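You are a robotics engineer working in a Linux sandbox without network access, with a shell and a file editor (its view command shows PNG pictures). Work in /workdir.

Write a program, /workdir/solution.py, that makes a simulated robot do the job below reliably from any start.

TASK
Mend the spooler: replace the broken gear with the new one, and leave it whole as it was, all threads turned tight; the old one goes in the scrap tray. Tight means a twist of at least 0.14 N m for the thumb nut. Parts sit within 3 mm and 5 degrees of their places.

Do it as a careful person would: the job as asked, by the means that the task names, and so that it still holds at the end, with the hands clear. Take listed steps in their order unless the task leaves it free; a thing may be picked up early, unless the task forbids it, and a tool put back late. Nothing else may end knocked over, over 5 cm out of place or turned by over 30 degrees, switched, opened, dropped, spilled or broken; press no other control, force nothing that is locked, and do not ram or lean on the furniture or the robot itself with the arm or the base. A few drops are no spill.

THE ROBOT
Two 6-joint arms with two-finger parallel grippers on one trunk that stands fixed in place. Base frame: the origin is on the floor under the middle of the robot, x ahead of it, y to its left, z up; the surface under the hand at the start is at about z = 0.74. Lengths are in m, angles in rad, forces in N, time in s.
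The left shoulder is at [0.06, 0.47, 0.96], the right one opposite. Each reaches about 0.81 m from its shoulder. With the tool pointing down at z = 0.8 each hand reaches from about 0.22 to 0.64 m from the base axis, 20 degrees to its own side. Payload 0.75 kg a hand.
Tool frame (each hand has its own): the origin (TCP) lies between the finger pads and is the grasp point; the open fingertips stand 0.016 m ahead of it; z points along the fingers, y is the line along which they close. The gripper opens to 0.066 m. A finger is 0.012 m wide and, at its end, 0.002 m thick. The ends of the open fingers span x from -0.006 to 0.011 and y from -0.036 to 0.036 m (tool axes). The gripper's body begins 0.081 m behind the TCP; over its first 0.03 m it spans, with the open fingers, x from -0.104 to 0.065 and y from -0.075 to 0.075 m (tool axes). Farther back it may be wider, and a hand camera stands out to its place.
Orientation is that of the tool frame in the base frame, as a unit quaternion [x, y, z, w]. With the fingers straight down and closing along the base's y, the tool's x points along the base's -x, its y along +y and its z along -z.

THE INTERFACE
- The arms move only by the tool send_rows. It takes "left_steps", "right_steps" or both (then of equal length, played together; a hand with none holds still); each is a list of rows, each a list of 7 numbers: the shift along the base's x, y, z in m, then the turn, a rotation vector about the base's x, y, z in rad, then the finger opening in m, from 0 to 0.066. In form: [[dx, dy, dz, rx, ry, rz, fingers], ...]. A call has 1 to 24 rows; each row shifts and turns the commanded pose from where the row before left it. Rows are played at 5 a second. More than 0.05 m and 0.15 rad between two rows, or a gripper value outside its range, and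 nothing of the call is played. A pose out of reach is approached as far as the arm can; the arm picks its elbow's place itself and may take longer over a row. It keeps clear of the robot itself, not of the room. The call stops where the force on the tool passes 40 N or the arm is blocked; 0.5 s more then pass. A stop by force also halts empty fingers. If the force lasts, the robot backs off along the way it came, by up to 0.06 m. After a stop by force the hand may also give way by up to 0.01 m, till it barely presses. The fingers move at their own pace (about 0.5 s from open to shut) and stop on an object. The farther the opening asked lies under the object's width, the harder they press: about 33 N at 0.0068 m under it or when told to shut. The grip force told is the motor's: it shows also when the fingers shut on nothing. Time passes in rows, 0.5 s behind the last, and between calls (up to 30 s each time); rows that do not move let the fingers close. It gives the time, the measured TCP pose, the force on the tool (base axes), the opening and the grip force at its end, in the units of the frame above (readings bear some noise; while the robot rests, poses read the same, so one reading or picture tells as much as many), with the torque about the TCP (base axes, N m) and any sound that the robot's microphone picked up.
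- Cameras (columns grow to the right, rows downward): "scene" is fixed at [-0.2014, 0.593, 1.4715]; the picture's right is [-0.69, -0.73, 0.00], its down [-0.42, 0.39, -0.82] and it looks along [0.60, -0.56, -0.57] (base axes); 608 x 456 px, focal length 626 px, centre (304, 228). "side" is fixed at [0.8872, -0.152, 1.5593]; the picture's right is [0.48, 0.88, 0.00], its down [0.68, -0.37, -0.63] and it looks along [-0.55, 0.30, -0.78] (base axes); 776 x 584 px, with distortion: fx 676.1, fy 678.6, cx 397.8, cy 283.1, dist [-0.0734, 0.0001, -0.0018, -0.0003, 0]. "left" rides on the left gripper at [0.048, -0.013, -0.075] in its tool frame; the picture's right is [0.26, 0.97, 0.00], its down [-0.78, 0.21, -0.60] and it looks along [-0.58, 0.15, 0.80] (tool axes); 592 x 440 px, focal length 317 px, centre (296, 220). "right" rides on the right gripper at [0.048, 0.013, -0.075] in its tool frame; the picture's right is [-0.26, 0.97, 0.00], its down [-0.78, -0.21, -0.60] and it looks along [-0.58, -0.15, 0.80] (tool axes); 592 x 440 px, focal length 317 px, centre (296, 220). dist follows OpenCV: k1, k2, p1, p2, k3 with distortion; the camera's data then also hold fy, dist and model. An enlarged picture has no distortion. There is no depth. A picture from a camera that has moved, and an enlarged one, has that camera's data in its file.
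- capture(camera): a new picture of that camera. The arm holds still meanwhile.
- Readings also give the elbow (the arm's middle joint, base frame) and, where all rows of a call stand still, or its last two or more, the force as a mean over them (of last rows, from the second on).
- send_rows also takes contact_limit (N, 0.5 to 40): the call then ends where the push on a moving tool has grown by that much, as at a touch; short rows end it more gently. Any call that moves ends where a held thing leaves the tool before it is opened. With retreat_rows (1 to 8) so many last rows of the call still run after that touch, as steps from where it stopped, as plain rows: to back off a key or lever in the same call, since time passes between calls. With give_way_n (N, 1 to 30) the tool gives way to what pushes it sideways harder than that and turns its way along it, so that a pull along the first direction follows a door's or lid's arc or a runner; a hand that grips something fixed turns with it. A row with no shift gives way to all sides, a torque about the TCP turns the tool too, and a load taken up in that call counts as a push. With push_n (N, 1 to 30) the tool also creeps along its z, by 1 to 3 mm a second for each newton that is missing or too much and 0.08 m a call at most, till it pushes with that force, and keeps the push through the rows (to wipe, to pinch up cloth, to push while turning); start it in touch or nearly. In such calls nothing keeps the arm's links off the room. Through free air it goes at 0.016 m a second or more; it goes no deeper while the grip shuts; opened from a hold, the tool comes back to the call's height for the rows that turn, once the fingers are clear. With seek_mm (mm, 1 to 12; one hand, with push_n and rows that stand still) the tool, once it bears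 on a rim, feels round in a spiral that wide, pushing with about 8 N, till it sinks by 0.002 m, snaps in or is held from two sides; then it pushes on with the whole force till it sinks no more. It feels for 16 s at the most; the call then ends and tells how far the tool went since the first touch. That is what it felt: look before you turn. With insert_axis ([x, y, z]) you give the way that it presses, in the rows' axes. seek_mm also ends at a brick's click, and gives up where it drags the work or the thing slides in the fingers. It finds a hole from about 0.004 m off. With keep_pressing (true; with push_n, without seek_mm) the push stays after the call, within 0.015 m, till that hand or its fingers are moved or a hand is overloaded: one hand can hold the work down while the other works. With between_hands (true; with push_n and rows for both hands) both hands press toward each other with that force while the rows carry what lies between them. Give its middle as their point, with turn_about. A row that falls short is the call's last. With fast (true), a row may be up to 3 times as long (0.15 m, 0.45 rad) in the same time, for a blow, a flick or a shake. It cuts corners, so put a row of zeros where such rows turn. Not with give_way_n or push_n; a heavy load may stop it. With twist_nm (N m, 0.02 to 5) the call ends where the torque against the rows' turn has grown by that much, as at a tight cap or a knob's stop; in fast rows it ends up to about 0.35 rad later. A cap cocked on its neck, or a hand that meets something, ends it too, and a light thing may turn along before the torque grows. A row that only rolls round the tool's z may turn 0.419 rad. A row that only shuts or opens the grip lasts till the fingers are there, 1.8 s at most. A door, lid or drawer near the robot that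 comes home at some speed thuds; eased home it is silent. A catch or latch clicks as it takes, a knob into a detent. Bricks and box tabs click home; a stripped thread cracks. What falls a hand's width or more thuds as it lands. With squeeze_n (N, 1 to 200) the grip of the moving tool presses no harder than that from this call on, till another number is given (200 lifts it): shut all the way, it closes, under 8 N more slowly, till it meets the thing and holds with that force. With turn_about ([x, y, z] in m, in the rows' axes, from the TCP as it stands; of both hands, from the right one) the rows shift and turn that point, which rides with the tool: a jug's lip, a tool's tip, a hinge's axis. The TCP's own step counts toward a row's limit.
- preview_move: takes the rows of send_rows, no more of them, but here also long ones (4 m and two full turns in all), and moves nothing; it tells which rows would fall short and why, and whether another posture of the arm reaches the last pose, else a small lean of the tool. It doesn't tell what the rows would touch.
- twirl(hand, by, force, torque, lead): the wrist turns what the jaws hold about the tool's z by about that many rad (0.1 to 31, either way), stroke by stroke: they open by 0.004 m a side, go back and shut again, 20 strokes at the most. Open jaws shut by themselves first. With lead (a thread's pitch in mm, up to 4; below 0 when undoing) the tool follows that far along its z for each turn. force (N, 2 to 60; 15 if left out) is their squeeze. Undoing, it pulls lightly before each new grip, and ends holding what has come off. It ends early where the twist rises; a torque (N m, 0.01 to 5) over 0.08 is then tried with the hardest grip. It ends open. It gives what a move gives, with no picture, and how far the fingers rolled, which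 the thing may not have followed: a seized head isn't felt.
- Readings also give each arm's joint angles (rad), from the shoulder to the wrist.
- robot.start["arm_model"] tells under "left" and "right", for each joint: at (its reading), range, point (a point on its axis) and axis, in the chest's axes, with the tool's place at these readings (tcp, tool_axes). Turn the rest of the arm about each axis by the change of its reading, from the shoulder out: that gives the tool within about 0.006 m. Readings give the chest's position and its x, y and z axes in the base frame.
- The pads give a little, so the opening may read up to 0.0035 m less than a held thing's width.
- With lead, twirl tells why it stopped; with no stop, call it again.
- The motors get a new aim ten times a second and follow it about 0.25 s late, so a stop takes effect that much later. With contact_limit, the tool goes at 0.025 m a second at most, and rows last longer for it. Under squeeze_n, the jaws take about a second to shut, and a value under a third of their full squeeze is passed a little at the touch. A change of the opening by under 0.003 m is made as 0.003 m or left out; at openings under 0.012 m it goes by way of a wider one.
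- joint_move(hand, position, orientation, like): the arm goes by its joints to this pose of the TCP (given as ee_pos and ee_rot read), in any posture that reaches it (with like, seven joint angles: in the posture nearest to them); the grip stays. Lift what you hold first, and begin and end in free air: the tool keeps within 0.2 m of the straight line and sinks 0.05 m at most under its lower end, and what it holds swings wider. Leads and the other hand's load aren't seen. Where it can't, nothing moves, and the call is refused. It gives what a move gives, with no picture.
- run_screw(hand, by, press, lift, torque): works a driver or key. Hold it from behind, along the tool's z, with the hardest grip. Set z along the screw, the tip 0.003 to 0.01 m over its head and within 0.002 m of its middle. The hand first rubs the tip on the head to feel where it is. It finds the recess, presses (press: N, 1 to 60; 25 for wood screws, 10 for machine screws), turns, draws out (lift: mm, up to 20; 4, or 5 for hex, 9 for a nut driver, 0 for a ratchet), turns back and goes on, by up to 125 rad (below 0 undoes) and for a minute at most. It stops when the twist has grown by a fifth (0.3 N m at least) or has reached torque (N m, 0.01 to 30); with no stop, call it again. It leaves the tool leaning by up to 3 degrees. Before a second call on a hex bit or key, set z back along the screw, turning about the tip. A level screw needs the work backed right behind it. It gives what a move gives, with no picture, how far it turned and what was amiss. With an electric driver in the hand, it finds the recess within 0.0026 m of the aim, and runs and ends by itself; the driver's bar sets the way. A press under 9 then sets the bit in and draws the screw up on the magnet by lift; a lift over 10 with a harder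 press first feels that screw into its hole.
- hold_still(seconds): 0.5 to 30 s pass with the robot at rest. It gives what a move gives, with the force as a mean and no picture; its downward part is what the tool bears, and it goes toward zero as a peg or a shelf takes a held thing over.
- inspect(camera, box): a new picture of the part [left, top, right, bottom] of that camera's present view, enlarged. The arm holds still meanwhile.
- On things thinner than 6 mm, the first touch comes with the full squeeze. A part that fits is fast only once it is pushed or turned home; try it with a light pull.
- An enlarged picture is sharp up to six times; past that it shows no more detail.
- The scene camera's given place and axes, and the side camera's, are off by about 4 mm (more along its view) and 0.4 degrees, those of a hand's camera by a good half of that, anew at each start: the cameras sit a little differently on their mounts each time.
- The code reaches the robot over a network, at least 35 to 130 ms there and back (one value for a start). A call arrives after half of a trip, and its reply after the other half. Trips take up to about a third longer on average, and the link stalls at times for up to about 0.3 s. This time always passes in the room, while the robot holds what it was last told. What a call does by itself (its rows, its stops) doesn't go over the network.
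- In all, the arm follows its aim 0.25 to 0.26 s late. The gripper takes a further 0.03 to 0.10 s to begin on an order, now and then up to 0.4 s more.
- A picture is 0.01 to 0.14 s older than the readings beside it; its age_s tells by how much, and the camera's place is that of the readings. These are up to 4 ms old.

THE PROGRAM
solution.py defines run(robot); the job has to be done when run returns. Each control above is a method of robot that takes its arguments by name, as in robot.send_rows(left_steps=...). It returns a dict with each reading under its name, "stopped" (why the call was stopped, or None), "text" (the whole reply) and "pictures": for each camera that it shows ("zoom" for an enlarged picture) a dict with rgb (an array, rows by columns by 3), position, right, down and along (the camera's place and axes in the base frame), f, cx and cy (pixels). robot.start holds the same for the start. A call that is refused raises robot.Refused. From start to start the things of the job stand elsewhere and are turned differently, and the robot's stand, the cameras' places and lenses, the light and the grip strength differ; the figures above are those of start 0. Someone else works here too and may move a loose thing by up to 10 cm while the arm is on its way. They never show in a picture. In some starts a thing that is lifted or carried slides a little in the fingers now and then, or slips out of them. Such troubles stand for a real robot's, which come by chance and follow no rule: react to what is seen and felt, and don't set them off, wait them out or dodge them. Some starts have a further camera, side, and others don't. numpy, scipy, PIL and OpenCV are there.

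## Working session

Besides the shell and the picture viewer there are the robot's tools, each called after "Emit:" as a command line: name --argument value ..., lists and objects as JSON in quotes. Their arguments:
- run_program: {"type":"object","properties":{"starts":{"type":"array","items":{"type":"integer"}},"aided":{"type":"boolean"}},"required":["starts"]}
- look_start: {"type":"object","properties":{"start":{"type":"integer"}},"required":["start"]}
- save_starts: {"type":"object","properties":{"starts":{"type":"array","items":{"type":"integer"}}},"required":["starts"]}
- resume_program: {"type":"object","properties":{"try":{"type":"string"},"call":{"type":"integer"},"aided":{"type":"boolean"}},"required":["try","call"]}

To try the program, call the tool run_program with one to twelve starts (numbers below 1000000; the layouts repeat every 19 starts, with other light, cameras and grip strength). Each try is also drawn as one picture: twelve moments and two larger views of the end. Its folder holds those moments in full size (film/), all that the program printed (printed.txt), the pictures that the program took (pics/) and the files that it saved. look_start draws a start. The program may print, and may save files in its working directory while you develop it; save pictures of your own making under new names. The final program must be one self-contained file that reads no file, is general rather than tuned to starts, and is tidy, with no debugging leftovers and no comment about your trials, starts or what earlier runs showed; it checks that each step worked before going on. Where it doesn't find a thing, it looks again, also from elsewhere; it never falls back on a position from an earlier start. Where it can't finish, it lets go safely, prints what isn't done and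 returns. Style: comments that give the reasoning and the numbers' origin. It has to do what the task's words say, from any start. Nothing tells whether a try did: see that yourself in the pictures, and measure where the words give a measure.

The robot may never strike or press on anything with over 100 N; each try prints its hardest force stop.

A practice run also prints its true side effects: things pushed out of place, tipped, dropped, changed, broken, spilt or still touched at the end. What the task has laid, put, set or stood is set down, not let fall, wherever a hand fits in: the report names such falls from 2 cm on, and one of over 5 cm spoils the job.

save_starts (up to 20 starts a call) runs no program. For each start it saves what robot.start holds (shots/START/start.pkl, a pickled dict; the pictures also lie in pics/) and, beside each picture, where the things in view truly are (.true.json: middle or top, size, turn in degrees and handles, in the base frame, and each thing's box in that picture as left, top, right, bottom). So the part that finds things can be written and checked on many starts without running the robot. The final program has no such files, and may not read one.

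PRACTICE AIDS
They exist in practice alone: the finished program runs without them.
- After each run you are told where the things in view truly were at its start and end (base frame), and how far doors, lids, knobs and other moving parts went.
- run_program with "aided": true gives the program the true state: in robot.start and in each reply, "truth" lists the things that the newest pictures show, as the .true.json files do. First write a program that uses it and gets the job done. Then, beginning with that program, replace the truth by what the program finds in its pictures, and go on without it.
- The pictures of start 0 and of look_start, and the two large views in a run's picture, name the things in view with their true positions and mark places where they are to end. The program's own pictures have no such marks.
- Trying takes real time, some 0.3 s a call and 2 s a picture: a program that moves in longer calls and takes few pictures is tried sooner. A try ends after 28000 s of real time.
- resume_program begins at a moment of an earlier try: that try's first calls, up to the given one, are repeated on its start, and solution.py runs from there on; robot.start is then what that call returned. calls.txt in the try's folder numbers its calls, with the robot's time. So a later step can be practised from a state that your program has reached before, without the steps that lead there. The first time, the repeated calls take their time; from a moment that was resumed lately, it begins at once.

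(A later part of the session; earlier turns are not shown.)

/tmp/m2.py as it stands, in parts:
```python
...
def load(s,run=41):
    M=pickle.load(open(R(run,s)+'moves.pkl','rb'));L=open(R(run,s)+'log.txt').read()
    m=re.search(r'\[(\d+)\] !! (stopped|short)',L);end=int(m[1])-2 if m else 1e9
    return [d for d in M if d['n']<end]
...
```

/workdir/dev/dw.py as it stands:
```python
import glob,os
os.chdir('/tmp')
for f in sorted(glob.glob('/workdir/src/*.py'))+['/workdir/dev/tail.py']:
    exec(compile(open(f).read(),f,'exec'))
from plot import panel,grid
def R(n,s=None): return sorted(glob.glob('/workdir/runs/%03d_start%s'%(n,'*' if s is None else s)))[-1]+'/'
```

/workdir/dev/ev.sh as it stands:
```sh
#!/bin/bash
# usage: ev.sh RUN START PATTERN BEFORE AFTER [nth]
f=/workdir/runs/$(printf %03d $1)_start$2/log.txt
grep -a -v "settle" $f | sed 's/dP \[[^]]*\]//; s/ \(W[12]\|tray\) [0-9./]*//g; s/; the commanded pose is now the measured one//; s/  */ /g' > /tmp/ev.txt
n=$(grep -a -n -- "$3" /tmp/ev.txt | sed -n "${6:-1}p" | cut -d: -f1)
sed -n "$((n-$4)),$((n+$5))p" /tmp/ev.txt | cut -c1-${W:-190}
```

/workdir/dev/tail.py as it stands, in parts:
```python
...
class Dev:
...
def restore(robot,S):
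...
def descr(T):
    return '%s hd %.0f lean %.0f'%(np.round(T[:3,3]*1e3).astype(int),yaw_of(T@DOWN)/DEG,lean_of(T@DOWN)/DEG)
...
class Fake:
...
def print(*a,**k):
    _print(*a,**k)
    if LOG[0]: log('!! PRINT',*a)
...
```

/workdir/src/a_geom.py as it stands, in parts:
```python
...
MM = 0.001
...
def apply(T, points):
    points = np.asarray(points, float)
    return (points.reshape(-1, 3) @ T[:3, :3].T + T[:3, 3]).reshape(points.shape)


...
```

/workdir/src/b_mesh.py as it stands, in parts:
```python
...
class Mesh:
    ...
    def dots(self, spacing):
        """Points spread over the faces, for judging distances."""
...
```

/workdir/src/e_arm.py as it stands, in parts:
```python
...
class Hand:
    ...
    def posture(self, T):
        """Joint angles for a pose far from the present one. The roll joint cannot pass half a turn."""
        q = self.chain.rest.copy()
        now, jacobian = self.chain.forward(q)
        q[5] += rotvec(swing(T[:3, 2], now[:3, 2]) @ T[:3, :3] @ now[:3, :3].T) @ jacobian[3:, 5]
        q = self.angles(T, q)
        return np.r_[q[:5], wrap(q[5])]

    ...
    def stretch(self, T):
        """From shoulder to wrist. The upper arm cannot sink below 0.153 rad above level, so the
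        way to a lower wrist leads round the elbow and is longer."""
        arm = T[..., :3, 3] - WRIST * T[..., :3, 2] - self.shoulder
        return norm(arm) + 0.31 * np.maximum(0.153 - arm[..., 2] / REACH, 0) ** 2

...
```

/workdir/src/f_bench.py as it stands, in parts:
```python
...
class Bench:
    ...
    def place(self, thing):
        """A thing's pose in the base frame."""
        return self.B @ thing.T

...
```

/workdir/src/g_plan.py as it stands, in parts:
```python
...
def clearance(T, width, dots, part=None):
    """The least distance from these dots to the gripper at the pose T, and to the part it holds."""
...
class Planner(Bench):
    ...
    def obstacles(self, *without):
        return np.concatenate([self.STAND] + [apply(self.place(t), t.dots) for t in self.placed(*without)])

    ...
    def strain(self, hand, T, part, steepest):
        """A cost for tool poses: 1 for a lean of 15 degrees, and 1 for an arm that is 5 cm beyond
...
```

```bash
cd /workdir && cat > /tmp/t3.py <<'E'
from dw import *
b=restore(Dev(Fake([])),pickle.load(open(R(51,19)+'mark6.pkl','rb')));p=b.cover;dots=b.obstacles(p)
print(np.round(b.place(p),3))
for j,g in enumerate(p.grips):
    h=b.hands[0];T=b.place(p)@g;d=dots[dots[:,2]>apply(T,(3*MM,0,16.5*MM))[2]-.0005]
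    print(j,descr(T),'s %.3f %.1f'%(h.stretch(T),b.strain(h,T,p,52)),h.posture(T),{t.name:round(1e3*clearance(T,p.opening,apply(b.place(t),t.dots))) for t in (b.plate,b.nut,b.tray,b.cone,b.crank)})
E
dev/py /tmp/t3.py | cut -c1-200 | sed -n '1,4p;5~3p'; W=200 dev/ev.sh 51 19 "held thing left" 5 1; grep -a "judged cover" runs/051_start19/log.txt | cut -c1-250
```

```text
[[ 0.5 -0.8  0.   0.4]
 [ 0.8  0.5  0.   0.2]
 [-0.   0.   1.   0.7]
 [ 0.   0.   0.   1. ]]
0 [411 237 754] hd 147 lean 30 s 0.336 4.3 [ 0.6  0.5  2.2  0.  -0.1  3.1] {'spooler': 1, 'thumb nut': 11, 'scrap tray': 17, 'cone': 0, 'crank': 38}
3 [414 235 755] hd 147 lean 12 s 0.392 1.0 [ 0.6  0.5  2.  -0.   0.4 -3.1] {'spooler': 0, 'thumb nut': 23, 'scrap tray': 11, 'cone': 0, 'crank': 63}
6 [418 233 756] hd 147 lean 6 s 0.458 0.6 [ 0.6  0.7  1.7 -0.   0.9 -3.1] {'spooler': 0, 'thumb nut': 29, 'scrap tray': 4, 'cone': 26, 'crank': 89}
9 [422 230 757] hd 147 lean 24 s 0.526 2.9 [ 0.6  0.9  1.3 -0.   1.4 -3.1] {'spooler': 0, 'thumb nut': 35, 'scrap tray': 0, 'cone': 73, 'crank': 100}
12 [426 227 754] hd -33 lean 24 s 0.533 2.6 [ 0.6  0.9  1.3 -0.   1.4  0. ] {'spooler': 0, 'thumb nut': 37, 'scrap tray': 0, 'cone': 92, 'crank': 100}
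15 [423 230 755] hd -33 lean 6 s 0.465 0.2 [ 0.6  0.7  1.6 -0.   0.9  0. ] {'spooler': 0, 'thumb nut': 33, 'scrap tray': 4, 'cone': 61, 'crank': 89}
18 [419 232 756] hd -33 lean 12 s 0.398 0.6 [ 0.6  0.5  1.9 -0.   0.4  0.1] {'spooler': 0, 'thumb nut': 23, 'scrap tray': 11, 'cone': 32, 'crank': 68}
21 [415 235 757] hd -33 lean 30 s 0.340 3.9 [ 0.6  0.5  2.2  0.  -0.1 -0. ] {'spooler': 1, 'thumb nut': 11, 'scrap tray': 14, 'cone': 2, 'crank': 44}
[340] look l cover OK 0.2s plate 0.59/282 old 0.15/35 cover 0.59/185 | d [ 0. 0. -0.4 -0.3 0.1 0. ]
[344] advance left -1.4 xy [ 1.4 -1.1] z/F 16.3/1 12.0/2 9.1/1 5.3/1 -1.4/1
[349] grip w 32.9 force 32.9 {}
[351] look l cover OK 2.2s plate 0.57/194 new 0.45/16 old 0.09/19 cover 0.55/188 | d [-0.5 0.1 -0.2 0. -0. -0. ] inhand [ 1.2 0.1 10.2]
[351] plan cover left [376 432 755] hd 0 lean 1 s0.328 c26 0.0s
[353] !! stopped: stopped in row 8 (left hand): the held thing left the tool
[353] !! heard: thud
[370] judged cover 9 240 0.51 [416 235 741] tilt 0 L | 210 0.51 [416 235 742] tilt 0 F | 79 0.36 [392 251 742] tilt 1 F TRUE [0.42, 0.236, 0.743] y-33.0 t180
[370] judged cover 11 201 0.51 [416 234 741] tilt 0 L | 201 0.51 [416 234 741] tilt 0 L | 175 0.51 [416 234 741] tilt 0 F TRUE [0.42, 0.236, 0.743] y-33.0 t180
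```

```bash
cd /workdir && for s in 23 37 14 1 26 32 38 39; do echo "-- $s"; grep -a "!! found\|lean [3-5][0-9] s\|stopped\|short" runs/051_start$s/log.txt | grep -av PRINT | sed 's/; the commanded.*//' | cut -c1-150; done
```

```text
-- 23
[438] !! found new ('[ 326 -237  743] tilt 0', True) [0.328, -0.238, 0.746] y-172.0 t0 4s
[484] !! found new ('[ 327 -234  743] tilt 0', True) [0.329, -0.235, 0.746] y-173.0 t0 5s
[932] !! found cone ('[ 306 -304  785] tilt 0', True) [0.308, -0.306, 0.788] y-90.0 t0 13s
-- 37
[440] plan new right [ 529 -130  761] hd 89 lean 30 s0.537 c54 -> [473  65 776] hd 74 lean 30 s0.593 c9 0.1s
[466] !! found new ('[ 577 -111  746] tilt 0', True) [0.572, -0.116, 0.746] y-131.0 t0 5s
[466] plan new right [ 573 -119  758] hd -119 lean 30 s0.547 c26 -> [472  60 773] hd -103 lean 30 s0.591 c8 0.1s
[487] plan new right [472  62 774] hd -102 lean 31 s0.591 c10 0.0s
[585] !! found cover ('[501 428 743] tilt 0', True) [0.501, 0.424, 0.743] y0.0 t0 5s
-- 14
[326] !! found nut ('[506 287 745] tilt 0', True) [0.506, 0.285, 0.746] y-144.0 t0 6s
[848] !! found cone ('[550 367 786] tilt 0', True) [0.55, 0.365, 0.788] y-90.0 t0 9s
-- 1
[336] !! found nut ('[357 160 745] tilt 0', True) [0.357, 0.159, 0.746] y-125.0 t0 9s
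[565] !! found nut ('[358 160 745] tilt 0', True) [0.358, 0.16, 0.746] y-125.0 t0 10s
-- 26
[432] !! found old ('[422  16 763] tilt 1', False) [0.42, 0.014, 0.762] y-80.0 t0 8s
[958] !! found cone ('[ 339 -223  787] tilt 0', True) [0.336, -0.224, 0.788] y-90.0 t0 15s
-- 32
[445] !! found new ('[549  28 744] tilt 0', True) [0.55, 0.023, 0.746] y57.0 t0 6s
[862] !! found crank ('[320  99 761] tilt 19', False) [0.324, 0.097, 0.762] y-94.0 t19 16s
-- 38
[344] !! found cover ('[370 431 742] tilt 0', True) [0.373, 0.432, 0.743] y0.0 t0 5s
[384] !! found old ('[417  62 762] tilt 1', False) [0.42, 0.064, 0.762] y-84.0 t0 7s
-- 39
[381] !! stopped: stopped in row 12 (left hand): the held thing left the tool
[401] !! found cover ('[433 343 742] tilt 0', True) [0.433, 0.342, 0.743] y-54.0 t0 5s
[606] !! found nut ('[360 159 745] tilt 0', True) [0.359, 0.158, 0.746] y-124.0 t0 9s
[718] !! stopped: stopped in row 4 (left hand): the torque grew by the amount asked
[939] !! found crank ('[326  78 760] tilt 18', True) [0.327, 0.077, 0.762] y-86.0 t18 15s
```

```bash
cd /workdir && grep -a -v "settle\|travel" runs/051_start39/log.txt | awk -F'[][]' '$2>=690 && $2<=860' | sed 's/dP \[[^]]*\]//; s/ \(W[12]\|tray\|new\|plate\|cover\|crank\|cone\) [0-9./]*//g; s/  */ /g; s/drift.*//' | cut -c1-110 | head -70
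```

```text
[692] press F 3.4 -> -0.1/4 -0.1/8 snapped False
[693] roll 1.30 twist -0.06 lag 0.007 w 20.7 
[694] roll 1.30 twist -0.05 lag 0.011 w 19.4 
[695] roll 1.30 twist -0.00 lag 0.014 w 19.4 
[696] roll 1.30 twist -0.02 lag 0.009 w 19.4 
[703] roll -5.18 twist -0.01 lag -0.003 w 36.3 
[705] look l nut OK 0.3s nut 0.51/294 | d [ 0. 0. 0. 0.1 -0. -0. ]
[706] advance left -0.1 xy [ 2.2 -2. ] z/F 5.5/0 -0.1/1
[712] grip w 20.7 force 33.1 {}
[716] press F 6.5 -> 0.1/2 0.1/7 -0.1/14 snapped False
[717] roll 1.30 twist -0.04 lag 0.015 w 20.7 
[718] !! stopped: stopped in row 4 (left hand): the torque grew by the amount asked; the commanded pose is now
[718] !! PRINT Trying again: the left arm stopped: stopped in row 4 (left hand): the torque grew by the amount
[718] !! RECOVER
[722] plan nut left [470 65 797] hd -45 lean 0 s0.581 c12 -> [470 65 793] hd -60 lean 0 s0.581 c14 0.0s
[725] look l nut OK 0.2s nut 0.58/83 | d [ 0. 0.1 -0.5 0. 0. 0. ]
[728] look l nut OK 0.3s nut 0.47/248 | d [ 0. 0. 0.5 0.2 -0. 0. ]
[734] advance left -5.3 xy [ 1.2 -3.7] z/F 20.2/1 16.0/-0 13.7/0 11.6/1 8.0/2 3.4/2 -5.3/1
[739] grip w 19.4 force 33.2 {}
[740] roll 1.30 twist -0.04 lag 0.010 w 19.4 
[741] roll 1.30 twist -0.00 lag 0.009 w 19.4 
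[742] roll 1.30 twist -0.03 lag 0.015 w 19.4 
[743] roll 1.30 twist -0.01 lag 0.012 w 19.4 
[751] roll -5.19 twist -0.00 lag -0.004 w 36.3 
[753] look l nut OK 0.3s nut 0.49/278 | d [ 0.1 0. 0. 0.1 0. -0. ]
[755] advance left -1.4 xy [-0.2 -0.6] z/F 6.1/-0 2.4/0 -1.4/0
[760] grip w 20.9 force 33.4 {}
[761] roll 1.30 twist -0.01 lag 0.012 w 20.9 
[762] roll 1.30 twist -0.02 lag 0.009 w 20.9 
[763] roll 1.30 twist -0.03 lag 0.010 w 20.9 
[764] roll 1.30 twist -0.05 lag 0.009 w 20.9 
[772] roll -5.19 twist -0.01 lag -0.001 w 35.9 
[774] look l nut OK 0.3s nut 0.47/268 | d [ 0. 0. -0.1 0.1 -0. 0.1]
[775] advance left -0.4 xy [ 2.3 -1.4] z/F 6.2/0 -0.4/1
[784] grip w 19.4 force 33.4 {}
[785] roll 1.30 twist -0.03 lag 0.009 w 19.4 
[786] roll 1.30 twist -0.02 lag 0.013 w 19.4 
[787] roll 1.30 twist -0.05 lag 0.012 w 19.4 
[788] roll 1.30 twist -0.01 lag 0.007 w 19.4 
[795] roll -5.18 twist 0.01 lag -0.006 w 36.3 
[797] look l nut OK 0.3s nut 0.45/253 | d [ 0. 0. 0. 0.2 -0. 0. ]
[799] advance left 0.3 xy [0.4 1.2] z/F 7.9/-0 2.9/0 0.3/0
[803] grip w 20.7 force 32.9 {}
[804] roll 0.20 twist -0.01 lag 0.006 w 20.7 
[805] roll 0.20 twist -0.07 lag 0.008 w 20.7 
[806] roll 0.20 twist -0.02 lag 0.011 w 20.7 
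[807] roll 0.20 twist -0.03 lag 0.011 w 20.7 
[808] roll 0.20 twist -0.07 lag 0.008 w 20.7 
[809] roll 0.20 twist -0.03 lag 0.009 w 20.7 
[810] roll 0.20 twist -0.04 lag 0.012 w 20.7 
[811] roll 0.20 twist -0.01 lag 0.007 w 20.7 
[812] roll 0.20 twist -0.08 lag 0.012 w 20.7 
[813] roll 0.20 twist -0.02 lag 0.010 w 20.7 
[814] roll 0.20 twist -0.02 lag 0.010 w 20.7 
[815] roll 0.20 twist -0.04 lag 0.007 w 20.7 
[816] roll 0.20 twist -0.05 lag 0.015 w 20.7 
[817] roll 0.20 twist -0.04 lag 0.012 w 20.7 
[818] roll 0.20 twist -0.05 lag 0.010 w 20.7 
[819] roll 0.20 twist -0.02 lag 0.014 w 20.7 
[820] roll 0.20 twist -0.03 lag 0.012 w 20.7 
[821] roll 0.20 twist -0.06 lag 0.011 w 20.7 
[822] roll 0.20 twist -0.03 lag 0.006 w 20.7 
[823] roll 0.20 twist -0.02 lag 0.004 w 20.7 
[824] roll 0.20 twist -0.03 lag 0.010 w 20.7 
[825] roll 0.20 twist -0.00 lag 0.010 w 20.7 
[826] roll 0.20 twist -0.05 lag 0.006 w 20.7 
[827] roll 0.20 twist -0.00 lag 0.010 w 20.7 
[828] roll 0.20 twist -0.04 lag 0.013 w 20.7 
[829] roll 0.20 twist -0.03 lag 0.016 w 20.7 
[830] roll 0.20 twist -0.03 lag 0.017 w 20.7 
```

```bash
cd /workdir && ls && wc -l src/*.py dev/tail.py && cp -r src old/src_ctx10 && cat src/h_job.py
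```

```text
dev
old
pics
runs
shots
solution.py
src
start0
    85 src/a_geom.py
   116 src/b_mesh.py
   383 src/c_vision.py
   110 src/d_parts.py
   294 src/e_arm.py
   242 src/f_bench.py
   210 src/g_plan.py
   514 src/h_job.py
   204 dev/tail.py
  2158 total


# ---------------------------------------------------------------- finding things

class Unfinished(Exception):
    """The job cannot be carried on."""


class Scout(Planner):
    # Places for looking over the table with the left hand, mirrored for the right: x, y, lean.
    # The fingers hide half of a picture, so it takes several to cover all that a hand can reach.
    STATIONS = ((0.30, 0.12, 10), (0.30, 0.10, -15), (0.32, 0.32, -15), (0.34, 0.30, 10))

    located = False

    def station(self, hand, number, turn):
        x, y, lean = self.STATIONS[number]
        side = np.sign(hand.shoulder[1])
        return facing((x, side * y, self.B[2, 3] + 0.33), side * turn, lean * DEG)

    def begin(self):
        """Find the spooler, and by it the errors of both hands."""
        for hand in self.hands:
            hand.anchor(max(1.04 - hand.tool[2, 3], 10 * MM))
        for hand in self.hands:
            self.withdraw(hand)
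        for hand in self.hands:
            for number in range(len(self.STATIONS)):
                self.travel(hand, self.station(hand, number, 0))
                if self.find_mount(hand):
                    break
            else:
                raise Unfinished(f"the {hand.side} camera does not show its fingers")
        self.find_spooler()
        for hand in self.hands:
            seen = 0
            for turn in np.array([0, 45, -45, 20, -20]) * DEG:
                if seen < 3:
                    self.travel(hand, self.viewpoint(hand, self.B[:3, 3] + 0.02 * UP, 0.19, turn))
                    seen += self.look(hand, reach=30 if seen else 70)
            if not seen:
                raise Retry(f"the {hand.side} camera does not show the spooler")
        self.located = True
        return True

    def find_spooler(self):
        for turn in np.array([0, -30, 30]) * DEG:
            for hand in self.hands[::-1]:    # each by itself: their errors differ and are not known yet
                shots = []
                for number in range(len(self.STATIONS)):
                    self.travel(hand, self.station(hand, number, turn))
                    shots.append((hand.picture(), hand.camera, self.own_fingers(hand)))
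                    score, B = Chart(shots, self.B[2, 3]).find(self.assembly(), np.arange(0, 360, 6) * DEG, 20)
                    if score > 0.28:
                        self.B = B
                        return
        raise Unfinished("the spooler was not found")

    def shot(self, hand, T):
        self.travel(hand, T, None if hand.held else OPEN)
        self.look(hand)
        held = [hand.held.mesh.moved(inv(hand.mount) @ hand.held.grip)] if hand.held else []
        return self.views[0], hand.camera, self.own_fingers(hand) + held

    def masked(self, shots):
        """The shots with all that is known on the table added to what hides."""
        return [(view, camera, hiding + [t.mesh.moved(inv(camera) @ self.place(t)) for t in self.placed()])
                for view, camera, hiding in shots]

    def shots_of(self, point, distance, turns):
        hand = min(self.hands, key=lambda hand: norm(point - hand.shoulder) - 0.1 * (hand is self.active))
        return [self.shot(hand, self.viewpoint(hand, point, distance, turn * DEG)) for turn in turns]

    def proposals(self, thing, shots):
        """Ways in which a lost thing may lie, each with its slack: on the table or, if it has been
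        handled, also on one of the other things or back on its seat."""
        tiers, found = [(Chart(self.masked(shots), self.B[2, 3]), 0, True, LYING)], []
        if thing.last is not None and isinstance(thing, Part):
            chart, near = Chart(shots, self.B[2, 3]), self.room() < 15 * MM
            tiers += [(chart, height * MM, near, FALLEN) for height in (5, 18, 32)]
            found += [(raised(T, height), FALLEN) for T in (thing.seat, shift(z=thing.seat[2, 3] - thing.last[2, 3]) @ thing.last)
                      for height in (0, thing.engaged / 2, thing.engaged)]
        for chart, height, allowed, slack in tiers:
            for rest in thing.rests:
                score, T = chart.find(thing.mesh.moved(rest), thing.turns(rest), 6, height, allowed)
                T = inv(self.B) @ T
                if score > 0.2:
                    found.append((shift(*T[:2, 3], height) @ spin(z=yaw_of(T)) @ rest, slack))
        return found

    def judge(self, thing, T, slack, shots):
        """Fit a pose to one shot after the other, and then once more for the score: the number of
        outline points on edges, less the quarter that finds one by chance. Each shot's camera may
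        be off by about 1.5 mm."""
        shake = np.diag(np.repeat([1.5 * MM, 0.7 * DEG], 3) ** 2)
        S, spread, fits = self.B @ T, np.linalg.inv(doubt_from(slack, np.eye(3))), []
        for view, camera, hiding in shots * 2:
            R = np.kron(np.eye(2), camera[:3, :3])
            fits.append(Guess(thing.mesh, inv(camera) @ S, R.T @ np.linalg.inv(spread + shake) @ R))
            fit([view], fits[-1:], hiding, camera[2, :3], (10, 5, 3, 2))
            if fits[-1].seen:
                S, spread = camera @ fits[-1].T, R @ fits[-1].covariance @ R.T
        count, shown = np.sum([(g.count, g.shown) for g in fits[len(shots):]], 0)
        step = gap(inv(self.B) @ S, T) * (np.array(slack) >= 2)
        return (count - shown / 4) * (1.15 if slack == LYING else 1), count / max(shown, 1), nudged(T, step), slack

    def pick_out(self, thing, shots):
        """Seek a lost thing in these shots, and make sure of it and of its pose from nearby."""
        def ranked(shots, more=()):
            masked = self.masked(shots)
            judged = [self.judge(thing, T, slack, masked) for T, slack in (*self.proposals(thing, shots), *more)]
            return sorted((j for j in judged if j[0] > 0), key=lambda j: -j[0])

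        visited = []
        for _, _, T, slack in ranked(shots):
            point = apply(self.B @ T, thing.middle)
            if len(visited) < 2 and all(norm(point - other) > 0.04 for other in visited):
                visited.append(point)
                for score, support, T, slack in ranked(self.shots_of(point, 0.09 + thing.radius, (0, 60)), [(T, slack)])[:1]:
                    if score > 15 and support > 0.3:
                        thing.T = thing.last = T
                        thing.slack = LYING if slack == LYING else FREE
                        return

    def find_leaflet(self, shots):
        """It is only in the way, so its colour is enough: paper, with table before and beside it.
        It stands behind the spooler, if at all; the floor beside the table has its colour too."""
        points, colours, _ = top_view(leaflet(60))
        beside = [(20 * MM, y * MM, 0) for y in (-250, -230, 230, 250)] * 4
        before = [(-12 * MM, y * MM, 0) for y in range(-200, 201, 12)]
        behind = (abs(Chart.GRID - self.B[:2, 3] - (0.16, 0)) < (0.13, 0.25)).all(-1)
        score, T = Chart(self.masked(shots), self.B[2, 3]).scan((points, colours, np.array(beside + before)),
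                                          np.arange(-30, 31, 2) * DEG, behind)[0]
        if score > 0.3:
            self.leaflet.T = inv(self.B) @ T

    def find_lost(self, things=None):
        """Find what is lost: first near where it was, then all over the table."""
        def missing():
            return [thing for thing in self.lost() if thing in (things or self.things)]

        for thing in missing():
            if thing.last is not None:
                point = apply(self.B @ thing.last, thing.middle) * (1, 1, 0) + self.B[2, 3] * UP
                self.pick_out(thing, self.shots_of(point, 0.25, (0, 60, -60)))
        for turn in np.array([0, -35, 35]) * DEG:
            if missing():
                hands = sorted(self.hands, key=lambda hand: hand is not self.active)
                shots = [self.shot(hand, self.station(hand, number, turn))
                         for hand in hands for number in range(len(self.STATIONS))]
                if self.bare is None:
                    self.find_leaflet(shots)
                    self.bare = Chart(self.masked(shots), self.B[2, 3]).bare()
                for thing in missing():
                    self.pick_out(thing, shots)
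        if missing():
            raise Unfinished("not found: the " + ", the ".join(thing.name for thing in missing()))


# ---------------------------------------------------------------- the job

class Mechanic(Scout):
    STROKE = 2.6    # the roll joint ends at 3.05 rad either way
    LEAD = 1 * MM   # the nut has an M6 thread

    def persist(self, attempt, stock):
        """Repeat an attempt till it tells of success. Whatever goes wrong, the next one starts from
        what is then seen and felt; with stock, whatever has gone missing is found first."""
        troubled = False
        for _ in range(12):
            try:
                if troubled:
                    self.recover()
                troubled = False
                if stock and self.located:
                    self.take_stock()
                if attempt():
                    return
            except (Retry, self.robot.Refused) as trouble:
                print("Trying again:", trouble)
                troubled = True
        raise Unfinished("too many attempts have failed")

    def bring(self, part, aims, finish):
        """Take a part to one of the poses that aims() lists with their costs, and finish there.
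        Where no grip serves both ends, the part is set down between and taken anew."""
        onward = apply(self.B, aims()[0][0][:3, 3])
        if part.T is not None:
            choice = self.plan(part, *aims()) or self.relay(part, onward)
            if not choice:
                raise Unfinished(f"no grip reaches the {part.name}")
            self.pick(choice[0], part, choice[1])
            self.take_stock()
        choice = self.plan(part, *aims())
        if choice and finish(choice[0], part, choice[2]):
            return True
        if part.T is None:
            choice = self.relay(part, onward)
            if not choice:
                raise Unfinished(f"no place to set down the {part.name}")
            self.lay(choice[0], part, choice[2])
        return False

    def take_stock(self):
        """With a part in hand, only the tray is worth a search."""
        carried = self.active and self.active.held
        if not carried or carried is self.old:
            self.find_lost([self.tray] if carried else None)
        if self.nut.T is not None and self.nut.slack == FREE and self.on_stud():
            self.nut.T, self.nut.slack = raised(self.nut.seat, self.nut.T[2, 3] - self.nut.seat[2, 3]), THREADED

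    def recover(self):
        """Back off upward, letting go of what is not carried."""
        hand = self.active
        if hand is None:
            return
        if hand.lost_hold():
            part, hand.held = hand.held, None
            part.last = inv(self.B) @ hand.tool @ part.grip
        hand.relax()
        if not hand.held and hand.order == 0:
            hand.grip(hand.width + 14 * MM)
        hand.go(hand.within_reach(raised(hand.tool, 30 * MM)), pace=6 * MM)
        hand.anchor(10 * MM)

    # -------- taking

    def pick(self, hand, part, grip):
        threaded = part is self.nut and self.on_stud()
        self.reach_for(hand, part, self.nut_grip(hand, self.STROKE) if threaded else grip)
        if threaded:
            self.unscrew(hand)
        else:
            hand.held, part.T = part, None
        rise = 8 * MM + (part.engaged if part.slack != LYING else 10 * MM)
        hand.go(hand.within_reach(raised(hand.tool, rise)), pace=4 * MM)
        self.look(hand, part)

    def reach_for(self, hand, part, grip):
        def goal(height):
            return raised(hand.within_reach(self.place(part) @ grip), height)

        planned, part.hold = part.T, apply(grip, (2 * MM, 0, 11 * MM))
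        self.travel(hand, goal(0) @ shift(z=-0.07), part.opening)
        self.sight(hand, part, 40)
        if norm(gap(part.T, planned)[:3]) > 8 * MM:
            raise Retry(f"the {part.name} is not where it was")
        hand.go(goal(18 * MM), pace=0.015)
        hand.settle(goal(18 * MM), across=1.5 * MM, height=3 * MM)
        self.sight(hand, part)
        self.close_on(hand, part, goal(0))

    def sight(self, hand, thing, reach=0):
        """Look at a thing that has to be there."""
        if not self.look(hand, thing, reach) and not (thing.T is not None and self.look(hand, thing, 40)):
            if thing.slack in (LYING, FREE):
                thing.T = None
                raise Retry(f"the {thing.name} is not where it was")
            if not self.guesses[self.plate].seen:
                raise Retry("the spooler does not show")

    def close_on(self, hand, part, T):
        left = hand.advance(T, step=3 * MM)
        if left > 2.5 * MM:
            raise Retry(f"the fingers met something on the way to the {part.name}")
        T = raised(T, max(left, 0))
        hand.settle(T, across=1 * MM, height=1.2 * MM, tries=8)
        if norm(gap(T, hand.tool)[:3]) > 3 * MM:
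            raise Retry(f"the fingers did not come to rest at the {part.name}")
        hand.relax()
        hand.grip(0)
        part.grip = inv(hand.tool) @ self.place(part)
        if abs(hand.width - part.width) > 5 * MM:
            part.T = None
            raise Retry(f"the fingers missed the {part.name}")

    # -------- setting down

    def carrying(self, hand, target, height):
        """The tool pose that holds the part this high over the target."""
        grip = hand.held.grip
        return raised(hand.within_reach(self.B @ target @ inv(grip), grip[:3, 3]), height)

    def let_go(self, hand, part, T, slack):
        hand.held, part.T, part.last, part.slack = None, T, T, slack
        hand.grip(part.width + 14 * MM)
        hand.relax()
        hand.go(hand.within_reach(raised(hand.tool, 28 * MM)), pace=5 * MM)

    def lay(self, hand, part, target):
        """Set the part down on the table, or in the tray."""
        goal = partial(self.carrying, hand, target)
        self.travel(hand, goal(20 * MM))
        self.look(hand, part)
        hand.settle(goal(8 * MM), part.grip[:3, 3], across=2 * MM, height=3 * MM)
        # Heights away from the spooler are good to a few mm, so the table is felt for.
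        if hand.advance(goal(-5 * MM), part.grip[:3, 3]) > 10 * MM:
            self.bare &= norm(Chart.GRID - apply(self.B @ target, part.middle)[:2]) > 0.04
            raise Retry(f"something lies where the {part.name} was to go")
        self.let_go(hand, part, target, LYING)
        self.sight(hand, part, 30)
        return True

    def park(self, part):
        if part.T is not None and part.slack == LYING:
            return True
        return self.bring(part, lambda: self.parking(part, part.rests[0], self.B[:3, 3]), self.lay)

    def scrap(self):
        old, tray = self.old, self.tray

        def in_tray():
            turns = np.arange(0, 360, 15) * DEG
            return np.array([tray.T @ shift(z=4 * MM) @ spin(z=turn) for turn in turns]), 0 * turns

        def lay_in(hand, _, target):
            planned = tray.T
            self.travel(hand, self.carrying(hand, target, 0) @ shift(z=-0.06))
            self.sight(hand, tray, 40)
            if norm(gap(tray.T, planned)[:3]) > 10 * MM:
                raise Retry("the tray is not where it was")
            return self.lay(hand, old, tray.T @ inv(planned) @ target)

        def scrapped():
            return old.T is not None and tray.T is not None and \
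                (abs(apply(inv(tray.T) @ old.T, old.middle)) < (0.028, 0.038, 0.014)).all()

        if scrapped() or (self.bring(old, in_tray, lay_in) and scrapped()):
            self.things.remove(old)
        return old not in self.things

    # -------- putting together

    def insert(self, hand, part, target, depth=0.0):
        """Lower the part onto its pins or shaft, till it is within depth of the target.
        A bore catches from 1.3 mm off, about as far as friction scatters a small move. So the
        part is lowered gently, and where it meets a rim it is lifted and aimed anew."""
        goal = partial(self.carrying, hand, target)
        self.travel(hand, goal(part.engaged + 10 * MM))
        left, hand.snapped = part.engaged, False
        for peck in range(18):
            if peck % 3 == 0:
                self.look(hand, part)
                hand.settle(goal(left + 6 * MM), part.grip[:3, 3], height=2 * MM)
                self.look(hand, part)
            aside = shift(*(peck >= 4) * MM * np.array([np.cos(2.4 * peck), np.sin(2.4 * peck)]))
            hand.settle(aside @ goal(left + 4 * MM), part.grip[:3, 3], 0.6 * MM, 2 * MM, tries=3)
            left = hand.advance(aside @ goal(-1 * MM), part.grip[:3, 3]) - 1 * MM
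            if left < depth + 2.5 * MM or hand.snapped:
                return
            hand.go(goal(left + 5 * MM), pressing=True)
        raise Retry(f"the {part.name} does not go on")

    def sits(self, hand, part, target):
        """Judge by a fit that is free to find the part anywhere near."""
        seen = self.look(hand, part)
        if part.T is None or not seen:
            return False
        off = gap(part.T, target)
        if norm(off[:3]) > 2 * MM or norm(off[3:5]) > 2.5 * DEG or (part is self.crank and abs(off[5]) > 3.5 * DEG):
            return False
        part.T, part.slack = target, SEATED
        return True

    def seat(self, hand, part, target):
        self.insert(hand, part, target)
        # Crank and cone snap onto their shafts at about 15 N; at 26 N the fingers slide on them.
        snaps = part in (self.crank, self.cone)
        hand.press(22 if snaps else 4, part.grip[:3, 3])
        hand.relax()
        self.let_go(hand, part, target, FREE)
        return self.sits(hand, part, target) and (hand.snapped or not snaps)

    def mount(self, part):
        # A round part may go on in any turn, though the cone is best left as it was.
        count = 22 if part is self.new else 1 if part.period else 24
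        turns = np.arange(count) * 2 * np.pi / count
        targets = np.array([part.seat @ spin(z=turn) for turn in turns]), 3.0 * (part is self.cone) * (turns > 0)
        if part.T is not None and part.slack == THREADED:    # an earlier attempt has left it on its stud
            hand = self.plan(part, *targets)[0]
            self.reach_for(hand, part, self.nut_grip(hand, -self.STROKE))
            return self.tighten(hand)
        return self.bring(part, lambda: targets, self.screw_on if part is self.nut else self.seat)

    # -------- the nut

    def on_stud(self):
        return norm(self.nut.T[:2, 3]) < 2.5 * MM and lean_of(self.nut.T) < 12 * DEG

    def nut_grip(self, hand, winding):
        T = self.place(self.nut)
        upright = hand.within_reach(T @ self.nut.grips[0], (0, 0, 10 * MM))
        return inv(T) @ hand.wound(upright, winding)

    def nut_height(self, hand):
        """How far the nut is above its seat."""
        T = inv(self.B) @ hand.tool @ self.nut.grip if hand.held else self.nut.T
        return T[2, 3] - self.nut.seat[2, 3]

    def turn_nut(self, hand, angle, **options):
        hand.roll(angle, **options)
        self.nut.T = self.nut.last = raised(self.nut.T, -self.LEAD * angle / (2 * np.pi))

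    def regrip(self, hand, winding):
        """Let go of the nut on its stud, roll the wrist back and take it again. The arm may sink
        by some mm in a roll, so the fingertips are first lifted well clear of the cover."""
        nut = self.nut
        hand.relax()
        hand.grip(nut.opening)
        above = raised(self.place(nut) @ self.nut_grip(hand, hand.winding(hand.q)), 7 * MM)
        hand.settle(above, across=2.5 * MM, height=2 * MM)
        hand.relax()
        hand.roll(winding - hand.winding(hand.q))
        self.look(hand, nut)
        self.close_on(hand, nut, self.place(nut) @ self.nut_grip(hand, winding))

    def unscrew(self, hand):
        nut = self.nut
        nut.slack = THREADED
        for stroke in range(16):
            if stroke:
                self.regrip(hand, self.STROKE)
            self.turn_nut(hand, -2 * self.STROKE)
            if self.nut_height(hand) > 5.9 * MM - 0.1 * MM * stroke:    # the thread lets go at about 6 mm
                # Pull lightly. The fingers may slide instead, so it is the picture that tells.
                hand.advance(raised(hand.tool, 5 * MM), way=1)
                hand.held, on_stud, nut.T = nut, nut.T, None
                if self.look(hand, nut) and self.nut_height(hand) > 8.5 * MM:
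                    return
                hand.held, nut.T = None, on_stud
        raise Retry("the thumb nut does not come off")

    def screw_on(self, hand, nut, target):
        if norm(nut.grip[:2, 3]) > 2 * MM or lean_of(DOWN @ nut.grip) > 4 * DEG:
            return False    # it would wobble as the tool rolls: set it down and take it anew
        target = inv(self.B) @ hand.wound(self.B @ target @ inv(nut.grip), -self.STROKE) @ nut.grip
        self.insert(hand, nut, target, 4.8 * MM)    # it rests 5 to 6 mm high on the thread's start
        nut.T, nut.slack, hand.held = raised(nut.seat, self.nut_height(hand)), THREADED, None
        return self.tighten(hand)

    def tighten(self, hand):
        """A stroke lowers the nut by 0.8 mm, and pictures give its height to 0.5 mm. So it is run
        down in whole strokes to 1.6 mm, and from there on with an eye on the twist."""
        nut, idle = self.nut, []
        for stroke in range(14):
            if stroke:
                self.regrip(hand, -self.STROKE)
            if self.nut_height(hand) > 4 * MM:
                hand.relax()
                hand.press(4, nut.grip[:3, 3])    # a light push lets the thread catch
            if self.nut_height(hand) > 1.6 * MM:
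                for _ in range(4):
                    self.turn_nut(hand, self.STROKE / 2, twist_nm=0.15)
                    idle.append(hand.twist)
            elif self.turn_home(hand, np.median(idle or [0])):
                self.let_go(hand, nut, nut.T, THREADED)
                if self.look(hand, nut) and abs(self.nut_height(hand)) < 1.2 * MM:
                    nut.T, nut.slack = nut.seat, SEATED
                    return True
                break
        nut.slack = SEATED    # so that the next attempt takes it off and starts it anew
        raise Retry("the thumb nut does not screw home")

    def turn_home(self, hand, idle):
        """One stroke in short pieces; tells whether the nut got tight. Once it bears, the twist
        grows by about 0.35 N m a radian. 0.14 N m is asked; the rest covers friction and the
        reading's noise of 0.03. A weak grip slips earlier, and then a longer mean has to do."""
        twists = [0] * 10
        while hand.winding(hand.q) < self.STROKE:
            self.turn_nut(hand, 0.05 if max(twists[-2:]) > 0.1 else 0.2)
            twists.append(idle - hand.twist)
            if np.mean(twists[-3:]) > 0.25 or np.mean(twists[-10:]) > 0.2:
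                return True
        return False

    # -------- the whole

    def steps(self):
        """The leaflet's order backward as far as the gear, and forward again."""
        return ([("finding the spooler", self.begin)]
                + [(f"taking off the {part.name}", partial(self.park, part))
                   for part in (self.cone, self.crank, self.nut, self.cover)]
                + [("putting the broken gear in the scrap tray", self.scrap)]
                + [(f"putting on the {part.name}", partial(self.mount, part))
                   for part in (self.new, self.cover, self.nut, self.crank, self.cone)])

    def stand_down(self):
        """One attempt at setting down what is still in hand, and at getting the hand out of the way."""
        hand = self.active
        choice = hand and hand.held and self.relay(hand.held, self.B[:3, 3])
        if choice:
            self.lay(hand, hand.held, choice[2])
        elif hand and hand.held:    # no place is free: lower it where it is, till it bears on something
            hand.advance(raised(hand.tool, self.B[2, 3] - hand.tool[2, 3]), step=6 * MM)
            self.let_go(hand, hand.held, None, FREE)
        if hand:
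            self.withdraw(hand)
        return True


def run(robot):
    mechanic = Mechanic(robot)
    steps = mechanic.steps()
    try:
        while steps:
            mechanic.persist(steps[0][1], stock=True)
            steps.pop(0)
        print("The spooler is mended.")
    except Unfinished as reason:
        print(f"Giving up: {reason}. Not done: {'; '.join(name for name, _ in steps)}.")
    try:
        mechanic.persist(mechanic.stand_down, stock=False)
    except Unfinished:
        print("The hand could not be taken clear.")
```

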